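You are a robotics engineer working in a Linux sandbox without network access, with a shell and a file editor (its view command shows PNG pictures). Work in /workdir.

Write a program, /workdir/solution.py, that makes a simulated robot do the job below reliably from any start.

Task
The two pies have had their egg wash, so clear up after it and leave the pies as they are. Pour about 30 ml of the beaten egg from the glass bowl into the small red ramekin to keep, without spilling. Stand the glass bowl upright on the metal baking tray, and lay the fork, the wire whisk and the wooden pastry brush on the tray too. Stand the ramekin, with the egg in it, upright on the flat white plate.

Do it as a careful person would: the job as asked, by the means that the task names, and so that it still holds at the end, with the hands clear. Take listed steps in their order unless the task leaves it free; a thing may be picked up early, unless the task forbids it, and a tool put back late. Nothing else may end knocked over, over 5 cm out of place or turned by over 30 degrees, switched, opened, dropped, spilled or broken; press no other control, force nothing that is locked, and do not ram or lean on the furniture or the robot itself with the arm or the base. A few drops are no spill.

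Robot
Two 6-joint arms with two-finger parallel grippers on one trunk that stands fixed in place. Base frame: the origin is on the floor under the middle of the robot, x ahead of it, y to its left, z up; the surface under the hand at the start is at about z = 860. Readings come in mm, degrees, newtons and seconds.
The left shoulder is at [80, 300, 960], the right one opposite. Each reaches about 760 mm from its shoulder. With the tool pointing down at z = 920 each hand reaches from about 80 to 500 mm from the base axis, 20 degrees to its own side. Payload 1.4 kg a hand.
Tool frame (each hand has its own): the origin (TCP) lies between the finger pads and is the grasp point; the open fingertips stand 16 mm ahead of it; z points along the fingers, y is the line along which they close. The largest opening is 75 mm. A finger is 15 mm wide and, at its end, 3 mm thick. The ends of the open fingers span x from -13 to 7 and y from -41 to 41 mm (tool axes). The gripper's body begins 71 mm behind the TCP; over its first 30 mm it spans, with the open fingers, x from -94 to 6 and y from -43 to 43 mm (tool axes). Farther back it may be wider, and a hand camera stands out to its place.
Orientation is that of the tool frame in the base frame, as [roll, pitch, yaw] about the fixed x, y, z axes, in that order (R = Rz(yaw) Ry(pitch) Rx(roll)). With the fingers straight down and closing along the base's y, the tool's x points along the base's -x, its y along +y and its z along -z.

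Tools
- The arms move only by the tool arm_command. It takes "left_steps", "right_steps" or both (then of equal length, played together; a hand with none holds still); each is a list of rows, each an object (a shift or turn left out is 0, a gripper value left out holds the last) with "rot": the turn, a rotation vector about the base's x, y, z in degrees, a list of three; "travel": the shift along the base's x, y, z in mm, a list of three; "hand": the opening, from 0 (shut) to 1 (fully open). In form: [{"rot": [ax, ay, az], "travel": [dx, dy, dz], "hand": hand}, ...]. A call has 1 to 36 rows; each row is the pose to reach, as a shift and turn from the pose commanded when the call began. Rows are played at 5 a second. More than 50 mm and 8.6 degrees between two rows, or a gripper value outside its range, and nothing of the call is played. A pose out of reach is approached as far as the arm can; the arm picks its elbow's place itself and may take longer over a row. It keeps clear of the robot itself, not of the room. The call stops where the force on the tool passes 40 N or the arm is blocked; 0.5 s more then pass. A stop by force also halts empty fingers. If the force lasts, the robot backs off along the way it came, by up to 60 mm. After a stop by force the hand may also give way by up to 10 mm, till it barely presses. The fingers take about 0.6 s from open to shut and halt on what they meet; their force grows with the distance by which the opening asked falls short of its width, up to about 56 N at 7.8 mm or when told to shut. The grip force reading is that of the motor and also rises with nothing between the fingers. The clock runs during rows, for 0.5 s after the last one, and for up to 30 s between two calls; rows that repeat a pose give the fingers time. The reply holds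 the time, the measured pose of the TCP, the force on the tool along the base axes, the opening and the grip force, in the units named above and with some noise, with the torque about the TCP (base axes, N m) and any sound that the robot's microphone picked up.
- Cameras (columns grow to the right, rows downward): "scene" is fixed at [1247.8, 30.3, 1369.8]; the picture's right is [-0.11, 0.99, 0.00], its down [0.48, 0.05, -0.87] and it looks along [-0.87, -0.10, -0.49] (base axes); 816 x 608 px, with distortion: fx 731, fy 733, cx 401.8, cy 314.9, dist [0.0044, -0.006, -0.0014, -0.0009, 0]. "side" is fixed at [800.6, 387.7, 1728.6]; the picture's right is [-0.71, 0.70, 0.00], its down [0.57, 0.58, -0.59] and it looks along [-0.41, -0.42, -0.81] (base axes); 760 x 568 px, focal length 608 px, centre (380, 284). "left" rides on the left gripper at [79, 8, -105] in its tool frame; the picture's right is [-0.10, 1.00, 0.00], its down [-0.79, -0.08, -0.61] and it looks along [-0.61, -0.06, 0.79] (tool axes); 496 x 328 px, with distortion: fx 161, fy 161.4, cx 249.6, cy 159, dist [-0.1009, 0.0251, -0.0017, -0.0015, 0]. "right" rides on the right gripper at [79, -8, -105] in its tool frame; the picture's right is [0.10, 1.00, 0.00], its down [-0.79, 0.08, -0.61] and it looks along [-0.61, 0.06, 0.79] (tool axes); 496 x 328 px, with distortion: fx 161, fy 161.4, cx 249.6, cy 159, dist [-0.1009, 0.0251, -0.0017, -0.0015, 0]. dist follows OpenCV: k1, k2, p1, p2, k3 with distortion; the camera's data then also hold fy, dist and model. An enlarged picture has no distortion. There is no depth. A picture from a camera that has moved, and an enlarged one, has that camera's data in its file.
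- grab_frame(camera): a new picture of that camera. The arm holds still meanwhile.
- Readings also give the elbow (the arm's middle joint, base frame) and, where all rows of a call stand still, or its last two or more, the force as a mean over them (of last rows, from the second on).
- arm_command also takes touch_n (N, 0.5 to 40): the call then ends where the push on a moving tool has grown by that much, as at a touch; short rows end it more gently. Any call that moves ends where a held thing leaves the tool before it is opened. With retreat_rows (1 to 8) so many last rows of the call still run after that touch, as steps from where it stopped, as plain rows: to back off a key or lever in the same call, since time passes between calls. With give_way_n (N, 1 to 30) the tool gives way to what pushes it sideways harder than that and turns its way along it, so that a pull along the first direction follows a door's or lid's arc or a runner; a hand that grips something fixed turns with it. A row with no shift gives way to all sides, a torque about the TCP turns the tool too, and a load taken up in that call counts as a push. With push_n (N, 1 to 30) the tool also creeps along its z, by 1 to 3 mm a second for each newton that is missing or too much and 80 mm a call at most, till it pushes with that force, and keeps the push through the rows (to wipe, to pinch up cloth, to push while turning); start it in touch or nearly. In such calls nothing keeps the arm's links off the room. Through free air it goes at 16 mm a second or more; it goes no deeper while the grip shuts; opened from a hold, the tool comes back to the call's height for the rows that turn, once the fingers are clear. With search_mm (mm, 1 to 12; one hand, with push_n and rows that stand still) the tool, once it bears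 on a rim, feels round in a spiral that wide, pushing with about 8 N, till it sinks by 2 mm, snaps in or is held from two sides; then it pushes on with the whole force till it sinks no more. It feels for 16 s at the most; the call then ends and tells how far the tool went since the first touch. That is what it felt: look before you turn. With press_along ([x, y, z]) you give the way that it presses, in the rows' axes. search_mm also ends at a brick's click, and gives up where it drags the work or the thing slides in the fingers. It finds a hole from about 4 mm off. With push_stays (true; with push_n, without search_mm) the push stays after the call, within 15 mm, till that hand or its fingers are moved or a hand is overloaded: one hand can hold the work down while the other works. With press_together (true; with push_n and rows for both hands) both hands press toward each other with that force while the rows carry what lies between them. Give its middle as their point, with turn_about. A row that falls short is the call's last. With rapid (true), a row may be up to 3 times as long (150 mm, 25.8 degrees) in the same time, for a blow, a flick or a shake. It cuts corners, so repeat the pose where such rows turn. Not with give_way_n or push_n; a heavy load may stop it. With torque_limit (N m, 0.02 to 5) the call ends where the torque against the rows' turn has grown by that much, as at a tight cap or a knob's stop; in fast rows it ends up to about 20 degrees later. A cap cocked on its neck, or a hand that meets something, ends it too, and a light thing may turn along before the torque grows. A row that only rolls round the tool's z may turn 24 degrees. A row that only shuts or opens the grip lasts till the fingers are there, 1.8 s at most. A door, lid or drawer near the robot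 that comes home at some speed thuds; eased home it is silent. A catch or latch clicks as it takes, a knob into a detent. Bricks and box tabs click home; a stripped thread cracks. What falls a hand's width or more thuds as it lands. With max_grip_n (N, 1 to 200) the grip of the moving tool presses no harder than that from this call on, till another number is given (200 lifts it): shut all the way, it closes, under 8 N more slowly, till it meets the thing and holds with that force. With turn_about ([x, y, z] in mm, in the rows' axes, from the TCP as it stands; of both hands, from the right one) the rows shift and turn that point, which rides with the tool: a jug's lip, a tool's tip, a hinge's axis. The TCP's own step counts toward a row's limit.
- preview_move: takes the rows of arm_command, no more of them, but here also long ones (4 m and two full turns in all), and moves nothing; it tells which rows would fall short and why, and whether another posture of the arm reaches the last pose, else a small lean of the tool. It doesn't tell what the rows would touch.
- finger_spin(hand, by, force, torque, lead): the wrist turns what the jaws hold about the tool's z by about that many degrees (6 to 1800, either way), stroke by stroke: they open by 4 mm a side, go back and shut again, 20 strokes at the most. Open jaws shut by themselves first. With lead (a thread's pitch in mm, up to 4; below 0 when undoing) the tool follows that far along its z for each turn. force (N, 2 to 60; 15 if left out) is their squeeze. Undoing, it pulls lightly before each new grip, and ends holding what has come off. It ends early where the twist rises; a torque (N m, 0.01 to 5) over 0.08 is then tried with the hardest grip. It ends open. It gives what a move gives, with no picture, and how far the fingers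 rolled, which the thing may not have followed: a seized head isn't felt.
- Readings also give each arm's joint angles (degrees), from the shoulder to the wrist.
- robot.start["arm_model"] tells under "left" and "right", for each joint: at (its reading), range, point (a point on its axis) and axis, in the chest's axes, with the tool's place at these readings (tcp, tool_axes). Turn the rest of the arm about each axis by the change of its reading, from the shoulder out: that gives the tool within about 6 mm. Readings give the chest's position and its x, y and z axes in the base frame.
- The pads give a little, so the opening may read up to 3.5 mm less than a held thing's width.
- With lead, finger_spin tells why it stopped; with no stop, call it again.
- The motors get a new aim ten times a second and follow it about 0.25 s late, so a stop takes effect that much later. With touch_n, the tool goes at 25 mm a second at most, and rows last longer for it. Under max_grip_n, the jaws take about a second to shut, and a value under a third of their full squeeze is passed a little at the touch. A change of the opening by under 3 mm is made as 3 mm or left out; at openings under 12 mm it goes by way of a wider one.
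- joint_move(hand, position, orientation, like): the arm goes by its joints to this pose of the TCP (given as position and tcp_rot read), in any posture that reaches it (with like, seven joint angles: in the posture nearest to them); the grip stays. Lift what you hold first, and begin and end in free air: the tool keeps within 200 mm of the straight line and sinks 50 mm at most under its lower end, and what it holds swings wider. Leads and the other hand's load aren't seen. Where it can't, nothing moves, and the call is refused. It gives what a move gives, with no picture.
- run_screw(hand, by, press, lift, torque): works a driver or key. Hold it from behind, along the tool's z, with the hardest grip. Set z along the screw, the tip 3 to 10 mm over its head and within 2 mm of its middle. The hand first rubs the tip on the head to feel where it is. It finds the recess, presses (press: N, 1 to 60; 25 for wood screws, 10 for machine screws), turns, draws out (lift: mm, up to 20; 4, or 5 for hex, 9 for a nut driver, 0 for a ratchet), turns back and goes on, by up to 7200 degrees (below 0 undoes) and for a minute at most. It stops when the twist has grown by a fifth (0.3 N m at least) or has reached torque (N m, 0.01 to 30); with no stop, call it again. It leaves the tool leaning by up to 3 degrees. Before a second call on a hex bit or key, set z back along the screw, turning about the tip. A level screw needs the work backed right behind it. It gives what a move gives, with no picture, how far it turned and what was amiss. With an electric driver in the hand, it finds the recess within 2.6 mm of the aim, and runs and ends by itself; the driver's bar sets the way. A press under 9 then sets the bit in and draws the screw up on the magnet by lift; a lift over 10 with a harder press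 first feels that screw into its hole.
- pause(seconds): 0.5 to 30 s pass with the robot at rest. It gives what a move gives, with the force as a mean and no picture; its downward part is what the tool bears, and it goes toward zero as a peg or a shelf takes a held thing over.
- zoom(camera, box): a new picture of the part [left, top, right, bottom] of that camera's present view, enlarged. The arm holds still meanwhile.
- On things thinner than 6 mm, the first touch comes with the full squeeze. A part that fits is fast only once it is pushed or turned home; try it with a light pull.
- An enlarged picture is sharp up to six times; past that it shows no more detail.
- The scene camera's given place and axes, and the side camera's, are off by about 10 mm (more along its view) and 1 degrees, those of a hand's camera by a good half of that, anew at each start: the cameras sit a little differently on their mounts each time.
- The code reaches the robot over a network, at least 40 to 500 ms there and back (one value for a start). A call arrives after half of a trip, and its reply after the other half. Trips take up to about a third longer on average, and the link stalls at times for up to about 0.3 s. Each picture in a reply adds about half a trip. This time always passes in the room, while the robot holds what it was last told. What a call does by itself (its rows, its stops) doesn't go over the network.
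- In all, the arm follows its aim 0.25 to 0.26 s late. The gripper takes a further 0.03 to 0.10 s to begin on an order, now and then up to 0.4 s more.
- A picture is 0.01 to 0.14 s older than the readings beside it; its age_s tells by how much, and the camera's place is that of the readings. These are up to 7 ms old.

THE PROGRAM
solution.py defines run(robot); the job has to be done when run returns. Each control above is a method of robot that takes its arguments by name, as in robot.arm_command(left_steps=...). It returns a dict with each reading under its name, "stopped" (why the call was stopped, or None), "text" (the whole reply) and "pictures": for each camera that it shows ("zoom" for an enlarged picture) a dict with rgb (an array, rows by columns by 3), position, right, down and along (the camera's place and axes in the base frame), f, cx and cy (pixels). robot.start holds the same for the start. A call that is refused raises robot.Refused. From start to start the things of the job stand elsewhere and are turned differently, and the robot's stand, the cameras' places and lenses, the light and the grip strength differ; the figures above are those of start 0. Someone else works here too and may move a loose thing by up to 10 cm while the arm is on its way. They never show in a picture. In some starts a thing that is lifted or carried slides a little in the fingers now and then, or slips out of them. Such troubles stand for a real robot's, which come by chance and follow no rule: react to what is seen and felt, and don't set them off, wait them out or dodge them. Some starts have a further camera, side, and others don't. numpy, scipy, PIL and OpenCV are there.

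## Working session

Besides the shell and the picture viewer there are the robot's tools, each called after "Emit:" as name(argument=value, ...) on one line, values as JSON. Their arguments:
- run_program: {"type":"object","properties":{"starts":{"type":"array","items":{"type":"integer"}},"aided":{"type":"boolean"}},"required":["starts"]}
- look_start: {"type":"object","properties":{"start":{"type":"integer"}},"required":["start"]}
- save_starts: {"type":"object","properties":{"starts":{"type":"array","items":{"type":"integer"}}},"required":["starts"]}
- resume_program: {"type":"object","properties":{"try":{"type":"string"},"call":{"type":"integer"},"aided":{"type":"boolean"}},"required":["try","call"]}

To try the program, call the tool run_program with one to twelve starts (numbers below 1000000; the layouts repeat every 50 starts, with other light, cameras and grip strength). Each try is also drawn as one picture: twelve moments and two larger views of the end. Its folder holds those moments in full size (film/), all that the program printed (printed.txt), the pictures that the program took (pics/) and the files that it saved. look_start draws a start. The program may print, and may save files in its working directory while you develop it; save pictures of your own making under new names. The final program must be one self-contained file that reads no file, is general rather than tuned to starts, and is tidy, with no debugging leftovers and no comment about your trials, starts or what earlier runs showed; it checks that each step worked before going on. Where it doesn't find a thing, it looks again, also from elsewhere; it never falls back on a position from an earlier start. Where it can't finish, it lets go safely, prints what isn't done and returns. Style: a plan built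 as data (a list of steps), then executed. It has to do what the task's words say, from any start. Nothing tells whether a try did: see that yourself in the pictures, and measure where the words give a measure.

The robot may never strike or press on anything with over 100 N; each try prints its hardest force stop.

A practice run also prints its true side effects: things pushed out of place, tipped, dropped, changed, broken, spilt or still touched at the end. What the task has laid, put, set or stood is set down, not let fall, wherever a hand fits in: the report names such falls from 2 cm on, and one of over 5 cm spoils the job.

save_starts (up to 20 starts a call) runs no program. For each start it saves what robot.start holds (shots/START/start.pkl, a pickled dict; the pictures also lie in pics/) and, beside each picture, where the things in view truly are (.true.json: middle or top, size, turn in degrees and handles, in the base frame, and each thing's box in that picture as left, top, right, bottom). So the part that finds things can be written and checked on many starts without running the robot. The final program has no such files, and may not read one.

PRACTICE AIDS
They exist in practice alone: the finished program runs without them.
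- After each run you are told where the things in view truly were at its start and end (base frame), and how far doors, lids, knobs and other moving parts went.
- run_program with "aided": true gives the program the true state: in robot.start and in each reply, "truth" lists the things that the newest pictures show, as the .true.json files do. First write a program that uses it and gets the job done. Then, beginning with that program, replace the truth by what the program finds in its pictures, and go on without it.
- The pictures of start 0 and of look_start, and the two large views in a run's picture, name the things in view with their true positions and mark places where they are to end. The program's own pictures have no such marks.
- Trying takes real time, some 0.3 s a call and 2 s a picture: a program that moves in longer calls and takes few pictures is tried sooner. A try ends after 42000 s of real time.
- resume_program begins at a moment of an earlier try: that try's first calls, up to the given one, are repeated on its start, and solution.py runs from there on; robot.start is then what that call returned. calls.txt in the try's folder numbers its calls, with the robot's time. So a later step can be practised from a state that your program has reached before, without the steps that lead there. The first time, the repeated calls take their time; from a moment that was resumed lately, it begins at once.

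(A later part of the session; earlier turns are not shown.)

```bash
cd /workdir && cat src/p1_base.py src/p2_arm.py
```

```text
"""Clear up after an egg wash.

Pours 30 ml of egg from the glass bowl into the ramekin, puts bowl, fork, whisk and brush on the
baking tray and stands the ramekin on the plate. Lengths are in mm, angles in degrees, and poses
are 4 x 4 matrices in the base frame.
"""
import copy
import itertools
from dataclasses import dataclass

import cv2
import numpy as np
from scipy import ndimage, optimize
from scipy.spatial.transform import Rotation

TABLE_Z = 860.0
UP = np.array([0.0, 0.0, 1.0])


class Failure(Exception):
    """A step did not work."""


# ---------------------------------------------------------------------------------------------
# Poses
# ---------------------------------------------------------------------------------------------

def shift(x=0.0, y=0.0, z=0.0):
    x, y, z = np.broadcast_arrays(x, y, z)
    T = np.tile(np.eye(4), x.shape + (1, 1))
    T[..., 0, 3], T[..., 1, 3], T[..., 2, 3] = x, y, z
    return T


def turn(axis, degrees):
    a = np.radians(degrees)
    i, j = {"x": (1, 2), "y": (2, 0), "z": (0, 1)}[axis]
    T = np.tile(np.eye(4), np.shape(a) + (1, 1))
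    T[..., i, i] = T[..., j, j] = np.cos(a)
    T[..., j, i], T[..., i, j] = np.sin(a), -np.sin(a)
    return T


def twist(six):
    """The pose of a shift (first three values) and a rotation vector (last three)."""
    six = np.array(six, float)
    T = shift(six[..., 0], six[..., 1], six[..., 2])
    T[..., :3, :3] = Rotation.from_rotvec(six[..., 3:], degrees=True).as_matrix()
    return T


def inverse(T):
    return np.linalg.inv(T)


def place(T):
    return T[..., :3, 3]


def apply(T, points):
    points = np.asarray(points, float)
    if points.ndim == 1:
        return T[..., :3, :3] @ points + place(T)
    return points @ np.swapaxes(T[..., :3, :3], -1, -2) + place(T)[..., None, :]


def difference(A, B):
    """The shift and the rotation vector, in base axes, that lead from pose A to pose B."""
    rotation = Rotation.from_matrix(B[:3, :3] @ A[:3, :3].T)
    return np.r_[place(B) - place(A), rotation.as_rotvec(degrees=True)]


def nudged(T, six):
    """Pose T after a shift and a turn about its own origin, both in base axes."""
    moved = twist(six)
    moved[..., :3, :3] = moved[..., :3, :3] @ T[:3, :3]
    moved[..., :3, 3] += place(T)
    return moved


def straight(A, B, stride, swing):
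    """Poses on the straight way from A to B, at most stride mm and swing degrees apart."""
    six = difference(A, B)
    count = int(np.ceil(max(length(six[:3]) / stride, length(six[3:]) / swing, 1)))
    return list(nudged(A, np.outer(np.arange(1, count + 1) / count, six)))


def length(v):
    return np.linalg.norm(v, axis=-1)


def unit(v):
    return v / np.maximum(length(v), 1e-9)[..., None]


def heading(v):
    return np.degrees(np.arctan2(v[..., 1], v[..., 0]))


def lean(T):
    """How far the z axis of a pose is from the vertical."""
    return np.degrees(np.arccos(np.clip(T[..., 2, 2], -1, 1)))


def ring(radius, z, count=72):
    a = np.arange(count) * 2 * np.pi / count
    return np.c_[radius * np.cos(a), radius * np.sin(a), np.full(count, z)]


def combinations(*values):
    """Flat arrays that together run through every combination of the given values."""
    return [a.ravel().astype(float) for a in np.meshgrid(*values, indexing="ij")]


# ---------------------------------------------------------------------------------------------
# Pictures
# ---------------------------------------------------------------------------------------------

class View:
    """A picture with its lens and the pose of its camera."""

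    def __init__(self, picture):
        self.rgb = np.ascontiguousarray(picture["rgb"])
        self.size = np.array(self.rgb.shape[1::-1])
        self.focal = np.array([picture["f"], picture.get("fy", picture["f"])], float)
        self.centre = np.array([picture["cx"], picture["cy"]], float)
        self.dist = np.array(picture.get("dist", np.zeros(5)), float)
        axes = np.array([picture["right"], picture["down"], picture["along"]]).T
        self.pose = shift(*picture["position"])
        self.pose[:3, :3] = Rotation.from_matrix(axes).as_matrix()
        self.clear = np.ones(self.rgb.shape[:2], np.uint8)

    def at(self, pose):
        moved = copy.copy(self)
        moved.pose = pose
        return moved

    def project(self, points):
        local = (np.asarray(points, float) - place(self.pose)) @ self.pose[:3, :3]
        depth = np.maximum(local[..., 2], 1e-3)
        x, y = np.clip(local[..., 0] / depth, -20, 20), np.clip(local[..., 1] / depth, -20, 20)
        if self.dist.any():
            k1, k2, p1, p2, k3 = self.dist
            r2 = np.minimum(x * x + y * y, 5)
            gain = 1 + r2 * (k1 + r2 * (k2 + r2 * k3))
            x, y = (x * gain + 2 * p1 * x * y + p2 * (r2 + 2 * x * x),
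                    y * gain + 2 * p2 * x * y + p1 * (r2 + 2 * y * y))
        return np.stack([x, y], -1) * self.focal + self.centre

    def local_rays(self, pixels):
        flat = ((np.asarray(pixels, float) - self.centre) / self.focal).reshape(-1, 1, 2)
        flat = cv2.undistortPointsIter(flat, np.eye(3), self.dist, None, None, (3, 30, 1e-8))
        return unit(np.c_[flat[:, 0], np.ones(len(flat))])

    def on_level(self, pixels, z):
        """Where the rays of the pixels meet the level plane at height z."""
        rays = self.local_rays(pixels) @ self.pose[:3, :3].T
        return place(self.pose) + rays * ((z - self.pose[2, 3]) / np.minimum(rays[:, 2], -1e-3))[:, None]

    def sample(self, image, pixels):
        """Values of an image of this view's size at the pixels, 0 outside of it."""
        flat = np.clip(pixels, -9, 9999).astype(np.float32).reshape(-1, 2)
        padded = np.pad(flat, ((0, 1024 - len(flat) % 1024), (0, 0))).reshape(-1, 1024, 2)
        values = cv2.remap(image, padded, None, cv2.INTER_LINEAR)
        values = values.reshape((-1,) + image.shape[2:])[:len(flat)]
        return values.reshape(pixels.shape[:-1] + image.shape[2:])

    def shows(self, pixels):
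        inside = ((pixels >= 1) & (pixels <= self.size - 2)).all(-1)
        return inside & (self.sample(self.clear, pixels) > 0)

    def hide(self, points):
        """Mark what lies behind the convex body of these points as not seen."""
        ahead = (points - place(self.pose)) @ self.pose[:3, 2] > 5
        if ahead.sum() > 2:
            outline = cv2.convexHull(np.round(self.project(points[ahead])).astype(np.int32))
            cv2.fillConvexPoly(self.clear, outline, 0)

    def log_grey(self):
        return np.log(self.rgb.astype(np.float32).mean(2) + 8)


class Grid:
    """A level raster over the counter: rows run along x, columns along y."""

    def __init__(self, low, high, step):
        self.low, self.step = np.array(low, float), step
        axes = [np.arange(low[i], high[i], step) for i in (0, 1)]
        self.xy = np.stack(np.meshgrid(*axes, indexing="ij"), -1)

    def points(self, z):
        return np.dstack([self.xy, np.full(self.xy.shape[:2], z)])

    def position(self, cell):
        return self.low + np.asarray(cell) * self.step


def blur(image, sigma):
    return cv2.GaussianBlur(np.asarray(image, np.float32), (0, 0), sigma)


def overhead(views, low, high, step=0.6):
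    """Join views taken from one place into the view of a camera there that looks straight down."""
    eye, points = place(views[0].pose), Grid(low, high, step).points(TABLE_Z)
    total, weights = 0.0, 0.0
    for view in views:
        pixels = view.project(points)
        inset = cv2.distanceTransform(np.pad(view.clear[2:-2, 2:-2], 2), cv2.DIST_L2, 3)
        weight = view.sample(np.minimum(inset, 40) ** 2, pixels)[..., None]
        total, weights = total + weight * view.sample(blur(view.rgb, 0.4), pixels), weights + weight
    row, column = (eye[:2] - low) / step
    joined = View({"rgb": total / np.maximum(weights, 1e-6), "f": (eye[2] - TABLE_Z) / step, "cx": column, "cy": row,
                   "position": eye, "right": [0, 1, 0], "down": [1, 0, 0], "along": -UP})
    joined.clear = cv2.erode((weights > 0.5).astype(np.uint8), np.ones((9, 9), np.uint8))
    return joined


# ---------------------------------------------------------------------------------------------
# Arms
# ---------------------------------------------------------------------------------------------

SHOULDER_OFFSET, UPPER_ARM, FOREARM, FOREARM_RISE, WRIST_LINK = 20.0, 264.0, 245.0, 60.0, 74.0
WRIST_TO_TOOL = shift(166.3, 0, -43.9) @ turn("y", 90)
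FINGERS_DOWN = turn("y", 180)
FULL_OPENING = 75.0
FINGER_LEAD = 16.0

# A calibration holds joint offsets, the sag of joints 2 to 5 per N m, and the misplacement of the
# arm's base and of its camera.
OFFSETS, SAG, BASE, MOUNT = slice(0, 6), slice(6, 10), slice(10, 16), slice(16, 22)
USUAL_CALIBRATION = np.r_[0, -0.5, 0, 2, 0, 0, 0.07, 0.15, 0.3, 0.7, 8, 0, 0, 0, -0.6, 0, [0] * 6]
CALIBRATION_SPREAD = np.r_[1, 1, 1, 2, 2, 2, 0.06, 0.1, 0.3, 0.4, 9, 9, 7, 0.6, 0.6, 0.6, [6] * 3, [0.5] * 3]


class Linkage:
    """The kinematics of one arm."""

    def __init__(self, model, chest):
        moving = length(np.array(model["axis"], float)) > 0.5
        self.limits = np.array(model["range"], float)[moving]
        self.sense = np.sign(model["axis"][0][2])
        self.base = np.array([*model["point"][0][:2], model["point"][1][2]]) + np.round(chest, -1)

    def frames(self, q):
        """Poses of the six links and of the tool at the joint angles q."""
        steps = [shift(*self.base) @ turn("z", self.sense * q[..., 0]),
                 shift(SHOULDER_OFFSET) @ turn("y", q[..., 1]),
                 shift(z=UPPER_ARM) @ turn("y", q[..., 2] - 90),
                 shift(FOREARM, 0, FOREARM_RISE) @ turn("y", q[..., 3]),
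                 shift(WRIST_LINK) @ turn("z", self.sense * (90 - q[..., 4])),
                 turn("x", self.sense * q[..., 5]), WRIST_TO_TOOL]
        frames = steps[:1]
        for step in steps[1:]:
            frames.append(frames[-1] @ step)
        return frames

    def tool(self, q):
        return self.frames(q)[-1]

    def angles(self, T):
        """Joint angles for tool poses, and how many degrees they keep from the nearest limit."""
        wrist = T @ inverse(WRIST_TO_TOOL)
        swing = heading(place(wrist) - self.base)
        local = turn("z", -swing) @ shift(*-self.base) @ wrist
        pitch = np.arctan2(-local[..., 2, 0], local[..., 0, 0])
        yaw = np.degrees(np.arcsin(np.clip(local[..., 1, 0], -1, 1)))
        roll = np.degrees(np.arctan2(-local[..., 1, 2], local[..., 1, 1]))
        out = local[..., 0, 3] - SHOULDER_OFFSET - WRIST_LINK * np.cos(pitch)
        high = local[..., 2, 3] + WRIST_LINK * np.sin(pitch)
        forearm = np.hypot(FOREARM, FOREARM_RISE)
        cosine = (out ** 2 + high ** 2 - UPPER_ARM ** 2 - forearm ** 2) / (2 * UPPER_ARM * forearm)
        bend = np.arccos(np.clip(cosine, -1, 1))
        shoulder = np.degrees(np.arctan2(out, high)
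                              - np.arctan2(forearm * np.sin(bend), UPPER_ARM + forearm * np.cos(bend)))
        elbow = np.degrees(bend + np.arctan2(FOREARM_RISE, FOREARM))
        q = np.stack([self.sense * swing, shoulder, elbow, np.degrees(pitch) - shoulder - elbow + 90,
                      90 - self.sense * yaw, self.sense * roll], -1)
        spare = np.minimum(q - self.limits[:, 0], self.limits[:, 1] - q).min(-1)
        return q, np.minimum(spare, np.where(cosine < 1, np.degrees(bend) / 2 - 4, -4 - 50 * (cosine - 1)))

    def weight_torques(self, q):
        """Roughly what the arm's own weight puts on joints 2 to 5, in N m."""
        f = self.frames(q)
        masses = [(1.5, (place(f[1]) + place(f[2])) / 2), (1.0, (place(f[2]) + place(f[3])) / 2),
                  (0.45, apply(f[4], [0, 0, 40])), (1.1, apply(f[4], [58, 0, 0]))]
        axes = [f[1][..., :3, 1]] * 3 + [-self.sense * f[4][..., :3, 2]]
        levers = [sum(kg * (at - place(f[j + 1])) for kg, at in masses[j:]) for j in range(4)]
        return np.stack([9.81e-3 * (m[..., 0] * a[..., 1] - m[..., 1] * a[..., 0])
                         for m, a in zip(levers, axes)], -1)

    def joint_errors(self, q, calibration):
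        errors = np.zeros(q.shape) + calibration[OFFSETS]
        errors[..., 1:5] += calibration[SAG] * self.weight_torques(q)
        return errors

    def base_error(self, calibration):
        return shift(*self.base) @ twist(calibration[BASE]) @ shift(*-self.base)

    def true_tool(self, q, calibration):
        """Where the tool truly is while the motors read q."""
        return self.base_error(calibration) @ self.tool(q + self.joint_errors(q, calibration))

    def motor_angles(self, T, calibration):
        """The motor angles that truly bring the tool to T, and their room to the limits."""
        q, spare = self.angles(inverse(self.base_error(calibration)) @ T)
        q = q - self.joint_errors(q - calibration[OFFSETS], calibration)
        stretch = (q[..., 2] - np.degrees(np.arctan2(FOREARM_RISE, FOREARM))) / 2 - 4
        room = np.minimum(np.minimum(q - self.limits[:, 0], self.limits[:, 1] - q).min(-1), stretch)
        return q, np.minimum(room, spare + 3)
def finger_points(opening, side):
    """Corners of one finger in the tool frame."""
    corners = np.array([[6, 0, 16], [6, 3, 16], [-3, 0, 14], [-14, 0, 2], [-38, 0, -37], [-62, 0, -70],
                        [6, 0, -70], [6, 25, -49], [6, 26, -70], [-62, 26, -70], [6, 8, -11]], float)
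    return (corners + [0, opening / 2, 0]) * [1, side, 1]


PALM_POINTS = np.array(combinations([-94, 9], [-64, 64], [-66, -99])).T


class Arm:
    """One arm with its gripper and camera. Poses are true poses unless called aims or readings."""

    def __init__(self, robot, name):
        self.robot, self.name = robot, name
        self.linkage = Linkage(robot.start["arm_model"][name], robot.start["chest position"])
        self.side = np.sign(self.linkage.base[1])
        self.calibration = USUAL_CALIBRATION.copy()
        self.read(robot.start)
        self.aim = self.reading
        self.trim = np.zeros(6)
        self.lens = View(robot.start["pictures"][name])
        self.mount = inverse(self.reading) @ self.lens.pose

    def read(self, reply):
        self.reading = shift(*reply[self.name + "_position"])
        self.reading[:3, :3] = Rotation.from_euler("xyz", reply[self.name + "_tcp_rot"], degrees=True).as_matrix()
        self.opening = reply[self.name + "_opening"]

    @property
    def pose(self):
        return self.true_pose(self.reading)

    @property
    def goal(self):
        """The pose that the arm was last sent to."""
        return self.true_pose(nudged(self.aim, -self.trim))

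    def true_pose(self, reading):
        return self.linkage.true_tool(self.linkage.angles(reading)[0], self.calibration)

    def joints(self):
        """Points along the arm from its shoulder to its gripper."""
        frames = self.linkage.frames(self.linkage.angles(self.reading)[0])
        return [place(frame) for frame in frames[1:5]] + [apply(self.pose, [-44, 0, -110])]

    def room(self, poses):
        """Degrees left to the nearest joint limit at the poses; below zero they are out of reach."""
        return self.linkage.motor_angles(np.asarray(poses), self.calibration)[1]

    def facing(self, x, y, z, pitch, roll=0.0, tilt=0.0):
        """Tool poses that lean away from the arm's base by pitch."""
        swing = np.degrees(np.arctan2(y - self.linkage.base[1], x - self.linkage.base[0]))
        return (shift(x, y, z) @ turn("z", swing) @ turn("y", -pitch) @ turn("z", roll) @ turn("x", tilt)
                @ FINGERS_DOWN)

    def play(self, aims, opening=None, **options):
        """Send the motors through the aims. Returns whether they went all the way."""
        for first in range(0, len(aims), 36):
            part = aims[first:first + 36]
            steps = [difference(self.aim, aim) for aim in part]
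            grip = {} if opening is None else {"hand": float(np.clip(opening / FULL_OPENING, 0, 1))}
            rows = [{"travel": step[:3].tolist(), "rot": step[3:].tolist(), **grip} for step in steps]
            reply = self.robot.arm_command(**{self.name + "_steps": rows}, **options)
            self.read(reply)
            self.aim = part[-1]
            if reply["stopped"] or "out of reach" in reply["text"]:
                self.aim, self.trim = self.reading, np.zeros(6)
                return False
        return True

    def follow(self, poses, speed=30.0, spin=6.5, keep_trim=False, **options):
        """Glide along closely spaced poses, easing in and out; speed and spin are per row."""
        way = [nudged(self.aim, -self.trim)]
        way += list(self.linkage.tool(self.linkage.motor_angles(np.array(poses), self.calibration)[0]))
        legs = [difference(a, b) for a, b in zip(way, way[1:])]
        marks = np.cumsum([0] + [max(length(leg[:3]) / speed, length(leg[3:]) / spin, 1e-6) for leg in legs])
        count = int(np.ceil(marks[-1])) + (3 if marks[-1] > 1 else 1)
        pace = np.minimum(1, np.minimum(np.arange(count) + 1, count - np.arange(count)) / 4)
        shares = np.cumsum(pace) / pace.sum()
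        aims = []
        for share, index in zip(shares, np.interp(shares * marks[-1], marks, np.arange(len(marks)))):
            leg = min(int(index), len(legs) - 1)
            aim = nudged(way[leg], legs[leg] * (index - leg))
            aims.append(nudged(aim, self.trim * (1 if keep_trim else 1 - share)))
        self.trim = self.trim * keep_trim
        return self.play(aims, **options)

    def line(self, goal, speed=30.0, spin=6.5, **options):
        return self.follow(straight(self.goal, goal, 20, 5), speed, spin, **options)

    def joint_way(self, start, goal):
        """Poses between two poses when all joints turn evenly."""
        ends = self.linkage.motor_angles(np.array([start, goal]), self.calibration)[0]
        count = int(max(np.abs(ends[1] - ends[0]).max() / 3, length(place(goal) - place(start)) / 10)) + 2
        return list(self.linkage.true_tool(np.linspace(*ends, count)[1:], self.calibration))

    def settle(self, tolerance=1.2, tries=4):
        """Aim off by what the joints' friction and sag hold the tool back."""
        wanted = nudged(self.aim, -self.trim)
        for _ in range(tries):
            miss = difference(self.reading, wanted)
            if length(miss[:3]) < tolerance and length(miss[3:]) < 0.8:
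                return
            self.trim = np.clip(self.trim + 0.8 * miss, [-18] * 3 + [-3] * 3, [18] * 3 + [3] * 3)
            if not self.play([nudged(wanted, self.trim)] * 2):
                return

    def grip(self, opening, **options):
        self.play([self.aim] * 3, opening, **options)

    def camera_mount(self, calibration=None):
        error = (self.calibration if calibration is None else calibration)[MOUNT]
        return nudged(self.mount, error)

    def camera(self, tool):
        """The hand camera as it would stand with the tool at this pose."""
        return self.lens.at(tool @ self.camera_mount())

    def look(self, points=None):
        """A picture of the hand camera, enlarged to the given points if there are any."""
        view = take_picture(self.robot, self.name, self.camera(self.pose), points)
        view.angles = self.linkage.angles(view.pose @ inverse(self.mount))[0]
        self.locate(view)
        return view

    def locate(self, view, play=0.0):
        self.mask(view, self.linkage.true_tool(view.angles + play, self.calibration))

    def mask(self, view, tool):
        """Put a view where the camera is at this tool pose, and mark what the gripper hides in it."""
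        view.pose, view.clear = tool @ self.camera_mount(), np.ones_like(view.clear)
        for part in (finger_points(self.opening, -1), finger_points(self.opening, 1), PALM_POINTS):
            view.hide(apply(tool, part))
        rim = int(view.focal[0] / 80) * 2 + 1
        view.clear = cv2.erode(view.clear, np.ones((rim, rim), np.uint8))
        return view

    def sight(self, tools, points):
        """For each tool pose, which points the camera would show, and the lines from them to it."""
        eye = self.mask(copy.copy(self.lens), shift())
        return eye.shows(eye.project(apply(inverse(tools), points))), place(tools @ eye.pose)[:, None] - points


def take_picture(robot, camera, lens, points):
    if points is None:
        return View(robot.grab_frame(camera=camera)["pictures"][camera])
    pixels = np.clip(lens.project(points), 0, lens.size)
    low, high = pixels.min(0), pixels.max(0)
    half = lens.size / 2 * np.clip(((high - low) / lens.size).max(), 1 / 6, 1)
    middle = np.clip((low + high) / 2, half, lens.size - half)
    box = [int(round(value)) for value in (*(middle - half), *(middle + half))]
    return View(robot.zoom(camera=camera, box=box)["pictures"]["zoom"])


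class SceneCamera:
    """The fixed camera."""

    def __init__(self, robot, arms):
        self.robot, self.arms = robot, arms
        self.lens = View(robot.start["pictures"]["scene"])
        self.given_pose = self.lens.pose

    def look(self, points=None):
        view = take_picture(self.robot, "scene", self.lens, points).at(self.lens.pose)
        cube = np.array(combinations(*[[-1, 1]] * 3)).T
        for arm in self.arms:
            for part in (finger_points(arm.opening, -1), finger_points(arm.opening, 1), PALM_POINTS):
                view.hide((apply(arm.pose, part)[:, None] + 3 * cube).reshape(-1, 3))
            chain = arm.joints()
            for link in zip(chain, chain[1:]):
                view.hide((np.array(link)[:, None] + 36 * cube).reshape(-1, 3))
        return view
```

```bash
cd /workdir && cat src/p3_calib.py src/p4_find.py
```

```text
# ---------------------------------------------------------------------------------------------
# Calibration: the specks on the counter tie all cameras and both arms to one frame
# ---------------------------------------------------------------------------------------------

def finger_outline():
    """Pairs of points just inside and just outside the outline of the open fingers."""
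    inside, outside = [], []
    for side in (-1, 1):
        edges = [([6, 39.8, 15], [6, 45.3, -11], [0, 1, 0]), ([6, 45.3, -11], [6, 61.3, -48], [0, 1, 0]),
                 ([3, 37.5, 15], [-13, 37.5, 3], [0, -1, 0]), ([-13, 37.5, 3], [-33, 37.5, -30], [0, -1, 0]),
                 ([5.5, 38.5, 16], [5.5, 39.5, 16], [0.8, 0, 0.6])]
        for start, end, outward in edges:
            points = np.linspace(start, end, 10)
            inside.append((points - 0.9 * np.array(outward)) * [1, side, 1])
            outside.append((points + 0.9 * np.array(outward)) * [1, side, 1])
    return np.vstack(inside), np.vstack(outside)


def find_fingertips(arm, views):
    """The point between the fingertips in the camera's frame, from pictures with open fingers.

    The fingers are the one dark thing that stands still while the background changes."""
    mean = np.mean([view.log_grey() for view in views], 0)
    camera = arm.lens.at(arm.mount)
    inside, outside = finger_outline()
    best = np.zeros(3)
    for step, count, sigma in ((2.0, 11, 1.5), (0.5, 6, 0.6), (0.15, 4, 0.5)):
        shifts = best + np.array(combinations(*[step * np.arange(-count, count + 1)] * 3)).T
        dark, light = (camera.sample(blur(mean, sigma), camera.project(points - shifts[:, None]))
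                       for points in (inside, outside))
        best = shifts[(light - dark).mean(1).argmax()]
    return apply(inverse(arm.mount), [5, 0, FINGER_LEAD] - best)


def counter_texture(view, grid):
    """The counter's fine texture as seen from above, and the size of a pixel on it."""
    points = grid.points(TABLE_Z)
    pixels = view.project(points)
    offset = points - place(view.pose)
    grain = length(offset) * np.maximum(offset @ view.pose[:3, 2], 1) / (view.pose[2, 3] - TABLE_Z) / view.focal[0]
    colour = view.sample(blur(view.rgb, 1.5), pixels) + 12
    plain = (colour.min(-1) > 0.72 * colour.max(-1)).astype(np.uint8)
    usable = view.shows(pixels) & (grain < 4.5) & (cv2.erode(plain, np.ones((3, 3), np.uint8)) > 0)
    grey = view.sample(blur(view.log_grey(), 0.3 + view.focal[0] * grid.step / 3000), pixels) * usable
    fine, coarse = (blur(grey, sigma) / np.maximum(blur(usable, sigma), 1e-3) for sigma in (1, 4))
    return (fine - coarse) * usable, np.where(blur(usable, 4) > 0.85, grain, np.inf)


def peak_of(scores):
    """Place (to a fraction of a cell), height and lead over the runner-up of the highest score."""
    i, j = np.unravel_index(scores.argmax(), scores.shape)
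    if min(i, j) == 0 or i == len(scores) - 1 or j == scores.shape[1] - 1:
        return np.array([i, j], float), 0.0, 0.0
    rest = scores.copy()
    rest[max(i - 3, 0):i + 4, max(j - 3, 0):j + 4] = 0
    fractions = [(a - c) / min(2 * (a - 2 * b + c), -1e-9)
                 for a, b, c in (scores[i - 1:i + 2, j], scores[i, j - 1:j + 2])]
    return np.add((i, j), fractions), scores[i, j], scores[i, j] - rest.max()


def match_specks(views, sources, targets, step, reach):
    """Find patches of the source views again in the target views.

    Returns for each match the two views' indices and the two rays in their cameras' frames."""
    grid = Grid((200, -600), (900, 600), step)
    textures, grains = zip(*(counter_texture(view, grid) for view in views))
    finest = np.min([grains[i] for i in sources], 0)
    half, edge = 10, 10 + int(reach / step)
    padded = [np.pad(texture, edge) for texture in textures]
    pairs, cells = [], []
    for a in sources:
        eligible = (np.isfinite(grains[a]) & (grains[a] <= 1.15 * finest)).astype(np.uint8)
        corners = cv2.goodFeaturesToTrack(np.tanh(textures[a] * 5), 60, 0.03, 8, mask=eligible, blockSize=9)
        for j, i in [] if corners is None else corners[:, 0].astype(int):
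            patch = padded[a][i + edge - half:i + edge + half + 1, j + edge - half:j + edge + half + 1]
            for b in (b for b in targets if b != a and np.isfinite(grains[b][i, j])):
                window = padded[b][i:i + 2 * edge + 1, j:j + 2 * edge + 1]
                cell, height, lead = peak_of(cv2.matchTemplate(window, patch, cv2.TM_CCOEFF_NORMED))
                if height > 0.7 and lead > 0.08:
                    pairs.append((a, b))
                    cells.append(((i, j), cell + (i, j) - edge + half))
    pairs = np.reshape(pairs, (-1, 2)).astype(int)
    spots = np.dstack([grid.position(np.reshape(cells, (-1, 2, 2))), np.full(pairs.shape, TABLE_Z)])
    rays = np.zeros(spots.shape)
    for index in np.unique(pairs):
        rays[pairs == index] = views[index].local_rays(views[index].project(spots[pairs == index]))
    return pairs, rays


class Survey:
    """Bundle adjustment of both arms' calibrations and the scene camera's pose."""

    PLAY = np.array([0.1, 0.1, 0.1, 0.22, 0.22, 0.22])

    def __init__(self, arms, hand_views, scene, scene_views):
        self.arms, self.hand_views, self.scene = arms, hand_views, scene
        self.views = [view for views in hand_views for view in views] + scene_views
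        self.hand_count = len(self.views) - len(scene_views)
        self.fingertips = [find_fingertips(arm, views) for arm, views in zip(arms, hand_views)]
        self.splits = np.cumsum([len(USUAL_CALIBRATION) + 6 * len(views) for views in hand_views])
        self.unknowns = np.zeros(self.splits[-1] + 6)

    def unpack(self, unknowns):
        """Each arm's calibration and the play of its joints in each picture; the scene camera's pose."""
        *blocks, scene = np.split(unknowns, self.splits)
        count = len(USUAL_CALIBRATION)
        arms = [(USUAL_CALIBRATION + block[:count] * CALIBRATION_SPREAD, block[count:].reshape(-1, 6) * self.PLAY)
                for block in blocks]
        return arms, nudged(self.scene.given_pose, scene * [14, 14, 14, 1, 1, 1])

    def misfits(self, unknowns, pairs, rays):
        """How far matched specks fall apart on the counter, and the fingertips from where they show."""
        arms, scene_pose = self.unpack(unknowns)
        poses, tips = [], []
        for arm, views, seen, (calibration, play) in zip(self.arms, self.hand_views, self.fingertips, arms):
            mount = arm.camera_mount(calibration)
            poses.extend(arm.linkage.true_tool(np.array([view.angles for view in views]) + play, calibration) @ mount)
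            tips.extend(apply(mount, seen) - [5, 0, FINGER_LEAD])
        poses = np.array(poses + [scene_pose] * (len(self.views) - self.hand_count))[pairs]
        along = np.einsum("mkij,mkj->mki", poses[..., :3, :3], rays)
        spots = poses[..., :2, 3] + along[..., :2] * (TABLE_Z - poses[..., 2:3, 3]) / along[..., 2:]
        return spots[:, 0] - spots[:, 1], np.array(tips)

    def adjust(self, pairs, rays, tolerances):
        """Reweighted Gauss-Newton steps that trust ever closer matches. Returns which ones agree."""
        for tolerance in tolerances:
            gaps = length(self.misfits(self.unknowns, pairs, rays)[0])
            weights = 1 / (1 + (gaps / tolerance) ** 2) / max(tolerance, 1)

            def residuals(unknowns):
                specks, tips = self.misfits(unknowns, pairs, rays)
                return np.r_[(specks * weights[:, None]).ravel(), tips / 0.5, unknowns]

            now = residuals(self.unknowns)
            slopes = np.array([residuals(self.unknowns + 1e-4 * step) - now
                               for step in np.eye(len(self.unknowns))]) / 1e-4
            self.unknowns -= np.linalg.solve(slopes @ slopes.T, slopes @ now)
        arms, self.scene.lens.pose = self.unpack(self.unknowns)
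        for arm, views, (calibration, plays) in zip(self.arms, self.hand_views, arms):
            arm.calibration = calibration
            for view, play in zip(views, plays):
                arm.locate(view, play)
        for view in self.views[self.hand_count:]:
            view.pose = self.scene.lens.pose
        return length(self.misfits(self.unknowns, pairs, rays)[0]) < 1.5

    def solve(self):
        """Calibrate. Returns for each picture how many of its specks agree with other pictures."""
        hands, everything = range(self.hand_count), range(len(self.views))
        self.adjust(np.zeros((0, 2), int), np.zeros((0, 2, 3)), [1])
        self.adjust(*match_specks(self.views, hands, hands, 2.2, 55), [30, 15, 8, 4, 2])
        near = match_specks(self.views, hands, hands, 1.6, 14)
        far = match_specks(self.views, hands, everything[self.hand_count:], 2.2, 130)
        self.adjust(*near, [5, 2, 1])
        self.adjust(*(np.concatenate(both) for both in zip(near, far)), [60, 30, 15, 8, 4, 2, 1])
        pairs, rays = match_specks(self.views, hands, everything, 1.25, 8)
        agree = self.adjust(pairs, rays, [2, 1, 0.7, 0.7])
        return np.bincount(pairs[agree].ravel(), minlength=len(self.views))
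# ---------------------------------------------------------------------------------------------
# The things and how they are found in pictures
# ---------------------------------------------------------------------------------------------

def resampled(corners, step):
    """Evenly spaced points on the line through the corners."""
    corners = np.array(corners, float)
    marks = np.r_[0, np.cumsum(length(np.diff(corners, axis=0)))]
    along = np.linspace(0, marks[-1], max(int(round(marks[-1] / step)), 1) + 1)
    return np.array([np.interp(along, marks, column) for column in corners.T]).T


def arc(radius, z, start=0, end=360):
    a = np.radians(np.linspace(start, end, (end - start) // 8 + 1))
    return np.c_[radius * np.cos(a), radius * np.sin(a), np.full(len(a), z)]


def both_sides(corners, step=7):
    line = resampled([(*corner, 0)[:3] for corner in corners], step)
    return [line, line * [1, -1, 1]]


def tube(line, radius):
    """Both outlines of a tube round the line: a fourth column tells how far beside it each lies."""
    return [np.c_[line, np.full(len(line), side)] for side in (radius, -radius)]


def revolved(profile):
    """Points on the surface that a profile of (radius, z) sweeps about the z axis."""
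    return np.vstack([ring(radius, z, int(radius * 1.6) + 4) for radius, z in resampled(profile, 4)])


def spindle(profile):
    """Points on the surface that a profile of (x, radius) sweeps about the x axis."""
    return revolved(np.fliplr(profile))[:, ::-1]


def rounded_frame(half_x, half_y, radius, z, step):
    corners = [arc(radius, z, 90 * k, 90 * k + 90) + [sx * (half_x - radius), sy * (half_y - radius), 0]
               for k, (sx, sy) in enumerate([(1, 1), (-1, 1), (-1, -1), (1, -1)])]
    return resampled(np.vstack(corners + [corners[0][:1]]), step)


@dataclass(eq=False)
class Shape:
    """What a thing looks like, in its own frame."""

    name: str
    outline: list       # lines that show as edges, with the camera toward +x (round about z) or +z
    colours: dict       # points that show each colour
    body: np.ndarray    # points all over its surface
    round_about: str    # its axis of symmetry, if it has one
    rest: np.ndarray    # its pose when it lies at the origin of a level surface
    enough: float       # the match that counts as having found it

    def __post_init__(self):
        lines = [np.pad(line, ((0, 0), (0, 4 - line.shape[1]))) for line in self.outline]
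        self.edges = np.vstack([np.stack([line[:-1], line[1:]], 1) for line in lines])
        self.radius = length(self.body[:, :2]).max()
        self.search_step = 5 if self.radius < 170 else 10

    def lying(self, x, y, yaw, z=TABLE_Z):
        return shift(x, y, z) @ turn("z", yaw) @ self.rest

    def toward(self, poses, eye):
        """The poses spun about the axis of symmetry so that the outline faces the eye."""
        local = np.einsum("...ji,...j->...i", poses[..., :3, :3], eye - place(poses))
        if self.round_about == "z":
            return poses @ turn("z", heading(local))
        if self.round_about == "x":
            return poses @ turn("x", heading(local[..., 1:]) - 90)
        return poses

    def edge_ends(self, facing, eye, every=1):
        """Both ends of each piece of the outline, for poses that face the eye."""
        edges = self.edges[::every]
        starts, ends = apply(facing, edges[:, 0, :3]), apply(facing, edges[:, 1, :3])
        aside = unit(np.cross(ends - starts, eye - starts)) * edges[:, 0, 3:] if edges[..., 3].any() else 0
        return starts + aside, ends + aside


BOWL_OUTSIDE = [(0, 0), (25, 0), (32, 5), (38, 10), (46, 20), (51, 30), (54, 40), (59, 53)]
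RAMEKIN_WALL = [(0, 0), (42.5, 0), (43.5, 36), (45, 43), (43, 46), (40, 43)]
FORK_SIDE = [(-85, 1, 3), (-80, 7, 3), (-60, 8.2, 5), (-40, 6.7, 7.5), (-26, 5.3, 9), (0, 3.7, 11.5),
             (20, 3.3, 10.5), (28, 5, 8), (35, 10, 4.5), (43, 11.7, 2)]
FORK_TINES = [[(45, y, 2), (62, y, 2.4), (84, y - 0.2, 7.5)] for y in (3.2, 9.6)]
WHISK_HANDLE = [(-134, 0), (-134, 10.5), (-26, 10.5), (-19, 8)]
WHISK_WIRES = [(-19, 5), (0, 6.8), (20, 10), (40, 15.5), (60, 21), (80, 25.5), (100, 27), (115, 25), (130, 18.5),
               (139, 9), (142, 0)]
BRUSH_SIDE = [(-92, 0), (-92, 3), (-89, 6.2), (-70, 7), (-40, 6.7), (0, 6.3), (15, 7), (30, 9.5), (50, 10), (56, 9),
              (90, 10)]
PIN_SIDE = [(-180, 0), (-176, 14), (-162, 21), (162, 21), (176, 14), (180, 0)]
TRAY_FLOOR = np.array([177.0, 117.0, 4.0])
PLATE_TOP = [(0, 9), (48, 9), (75, 13), (99, 19.5)]

BOWL = Shape("glass bowl", tube(arc(57, 52.3), 2.2), {"yellow": np.vstack([ring(26, 13, 14), ring(12, 13, 4)])},
             revolved(BOWL_OUTSIDE), "z", shift(), 0.35)
RAMEKIN = Shape("ramekin", [tube(arc(43, 43.4), 2.6)[0][5:-5], arc(42.5, 46, -72, 72), arc(42.6, 0.5, -72, 72),
                            *both_sides([(4, 42.9, 4), (4, 43.6, 34)])],
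                {"red": np.vstack([arc(43, z, -60, 60)[::3] for z in (15, 35)])},
                revolved(RAMEKIN_WALL), "z", shift(), 0.4)
PLATE = Shape("plate", [arc(99.3, 19.5)], {"light": ring(85, 16, 12)}, revolved(PLATE_TOP), "z", shift(), 0.5)
TRAY = Shape("baking tray", [rounded_frame(195, 135, 22, 16.5, 16)], {},
             np.vstack([rounded_frame(195 - inset, 135 - inset, 22 - inset, z, 3)
                        for inset, z in ((0, 18), (4, 18), (8, 16), (12, 9))]), "", shift(), 0.4)
FORK = Shape("fork", [line for part in (FORK_SIDE, *FORK_TINES) for line in both_sides(part)], {},
             np.vstack([line for part in (FORK_SIDE, *FORK_TINES) for line in both_sides(part, 3)]), "", shift(), 0.64)
WHISK = Shape("whisk", [*both_sides(WHISK_HANDLE[:2], 3), *both_sides(WHISK_HANDLE[1:], 8),
                        *both_sides([(-19, 0), (-19, 8)], 4), *both_sides(WHISK_WIRES[:8], 12),
                        *both_sides(WHISK_WIRES[7:], 6)], {},
              spindle(WHISK_HANDLE + WHISK_WIRES), "x", shift(z=19.6) @ turn("y", -3.9), 0.52)
BRUSH = Shape("pastry brush", both_sides(BRUSH_SIDE), {"yellow": resampled([(-86, 0, 0), (84, 0, 0)], 16)},
              spindle(BRUSH_SIDE), "x", shift(z=8.6) @ turn("y", -1.1), 0.5)
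ROLLING_PIN = Shape("rolling pin", both_sides(PIN_SIDE, 12), {"yellow": resampled([(-170, 0, 0), (170, 0, 0)], 30)},
                    spindle(PIN_SIDE), "x", shift(z=21), 0.3)


def colour_map(view, colour):
    """How much each pixel has the colour, from 0 to 1."""
    red, green, blue = np.moveaxis(np.log(blur(view.rgb, 0.7) + 10), -1, 0)
    if colour == "light":
        return np.clip((blue - 4.4) / 0.5, 0, 1)
    redness = np.clip((red - green - 0.4) / 0.3, 0, 1)
    if colour == "red":
        return redness
    glare = red > np.log(245)
    return np.maximum(np.clip((red - blue - 0.2) / 0.25, 0, 1) * (1 - redness), 0.6 * glare).astype(np.float32)


def edge_map(view, sigma):
    """The direction of edges as a vector at twice its angle, about 1 long on an edge of any contrast."""
    image = np.sqrt(blur(view.rgb, sigma) + 10)
    image -= 0.8 * blur(image, 2.5 * sigma)
    gx, gy = (cv2.Sobel(image, -1, *order, scale=sigma / 8) for order in ((1, 0), (0, 1)))
    doubled = np.dstack([(gy * gy - gx * gx).mean(2), -2 * (gx * gy).mean(2)])
    window = np.ones((2 * int(2.5 * sigma + 0.5) + 1,) * 2, np.uint8)
    return doubled / (cv2.dilate(length(doubled), window) + 0.05 ** 2)[..., None]


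class Matcher:
    """Tells how well poses of a shape match some views, forgiving errors of about the tolerance."""

    def __init__(self, shape, views, near, tolerance, every=1):
        self.shape, self.views, self.every = shape, views, every
        self.maps = []
        for view in views:
            scale = view.focal[0] / length(near - place(view.pose))
            sigma, spread = max(0.7, 0.3 * scale), tolerance * scale
            edges = blur(edge_map(view, sigma), spread) * float(np.hypot(1, 1.2 * spread / sigma))
            edges /= np.maximum(length(edges), 1)[..., None]
            self.maps.append((edges, [blur(colour_map(view, colour), spread) for colour in shape.colours]))

    def __call__(self, poses):
        return np.concatenate([self.match(poses[first:first + 2000]) for first in range(0, len(poses), 2000)])

    def match(self, poses):
        total, seen, covered = 0.0, 1e-6, False
        for view, (edges, colours) in zip(self.views, self.maps):
            facing = self.shape.toward(poses, place(view.pose))
            starts, ends = map(view.project, self.shape.edge_ends(facing, place(view.pose), self.every))
            middle, (dx, dy) = (starts + ends) / 2, np.moveaxis(ends - starts, -1, 0)
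            found, shown = view.sample(edges, middle), view.shows(middle)
            agree = (found[..., 0] * (dx * dx - dy * dy) + found[..., 1] * 2 * dx * dy) / (dx * dx + dy * dy + 1e-6)
            total, seen, covered = total + (agree * shown).sum(1), seen + shown.sum(1), covered | shown
            for points, image in zip(self.shape.colours.values(), colours):
                pixels = view.project(apply(facing, points[::self.every]))
                shown = view.shows(pixels)
                total, seen = total + ((3 * view.sample(image, pixels) - 2) * shown).sum(1), seen + shown.sum(1)
        return total / seen * np.sqrt(covered.mean(1))

    def merit(self, poses):
        """The match, lowered where it holds far along the thing's length, as on any long straight edge."""
        beside = [self(poses @ shift(way * self.shape.radius)) for way in (-1, 1)]
        return self(poses) - np.maximum(np.max(beside, 0) - 0.25, 0)


def distinct(shape, poses, scores, count, gap):
    """Indices of the best poses that lie at least the gap apart."""
    marks = apply(poses, [0 if shape.round_about == "z" else shape.radius / 2, 0, 0])
    marks, left, chosen = np.hstack([marks, place(poses)]), np.argsort(-scores), []
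    while len(left) and len(chosen) < count:
        chosen.append(left[0])
        left = left[length(marks[left] - marks[left[0]]) > gap]
    return chosen


def sliding(shape, lift=False):
    """Small moves, each of about a millimetre, of a thing that lies on something."""
    moves = np.diag([1, 1, 1, 0, 0, 70 / shape.radius])
    return moves[[0, 1] + [2] * lift + [5] * (shape.round_about != "z")]


def refine(shape, views, poses, moves, tolerances):
    """Let poses climb to their best match by the given moves. Returns them and their matches."""
    mixes = np.array(combinations(*[[0, -1, 1]] * len(moves))).T
    steps = mixes[np.abs(mixes).sum(1) <= 3] @ moves
    for tolerance in tolerances:
        matcher = Matcher(shape, views, place(poses).mean(0), tolerance)
        for stride in np.array([1.5, 1, 1, 0.5, 0.25]) * tolerance:
            tried = np.array([nudged(pose, stride * steps) for pose in poses])
            scores = matcher(tried.reshape(-1, 4, 4)).reshape(len(poses), -1)
            poses = tried[np.arange(len(poses)), scores.argmax(1)]
    return poses, matcher.merit(poses)


def search(shape, views, spots):
    """The likeliest poses of a thing that lies on one of the spots, best first, with their merits."""
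    yaws = [0] if shape.round_about == "z" else np.arange(0, 360, 120 * shape.search_step / shape.radius)
    rough = Matcher(shape, views, spots.mean(0), 0.6 * shape.search_step, every=min(len(shape.edges) // 14, len(yaws)))
    flat = shift(*spots.T)
    scores = np.array([rough(flat @ turn("z", yaw) @ shape.rest) for yaw in yaws])
    turned, spot = np.unravel_index(np.argsort(-scores, axis=None)[:2000 + scores.size // 60], scores.shape)
    poses = flat[spot] @ turn("z", np.take(yaws, turned)) @ shape.rest
    scores = Matcher(shape, views, spots.mean(0), 0.4 * shape.search_step).merit(poses)
    for count, tolerance in ((len(poses) // 100 + 10, 1.5), (12, 0.7)):
        poses = poses[distinct(shape, poses, scores, count, 9)]
        poses, scores = refine(shape, views, poses, sliding(shape), [tolerance])
    best = distinct(shape, poses, scores, 3, 20)
    return poses[best], scores[best]
```

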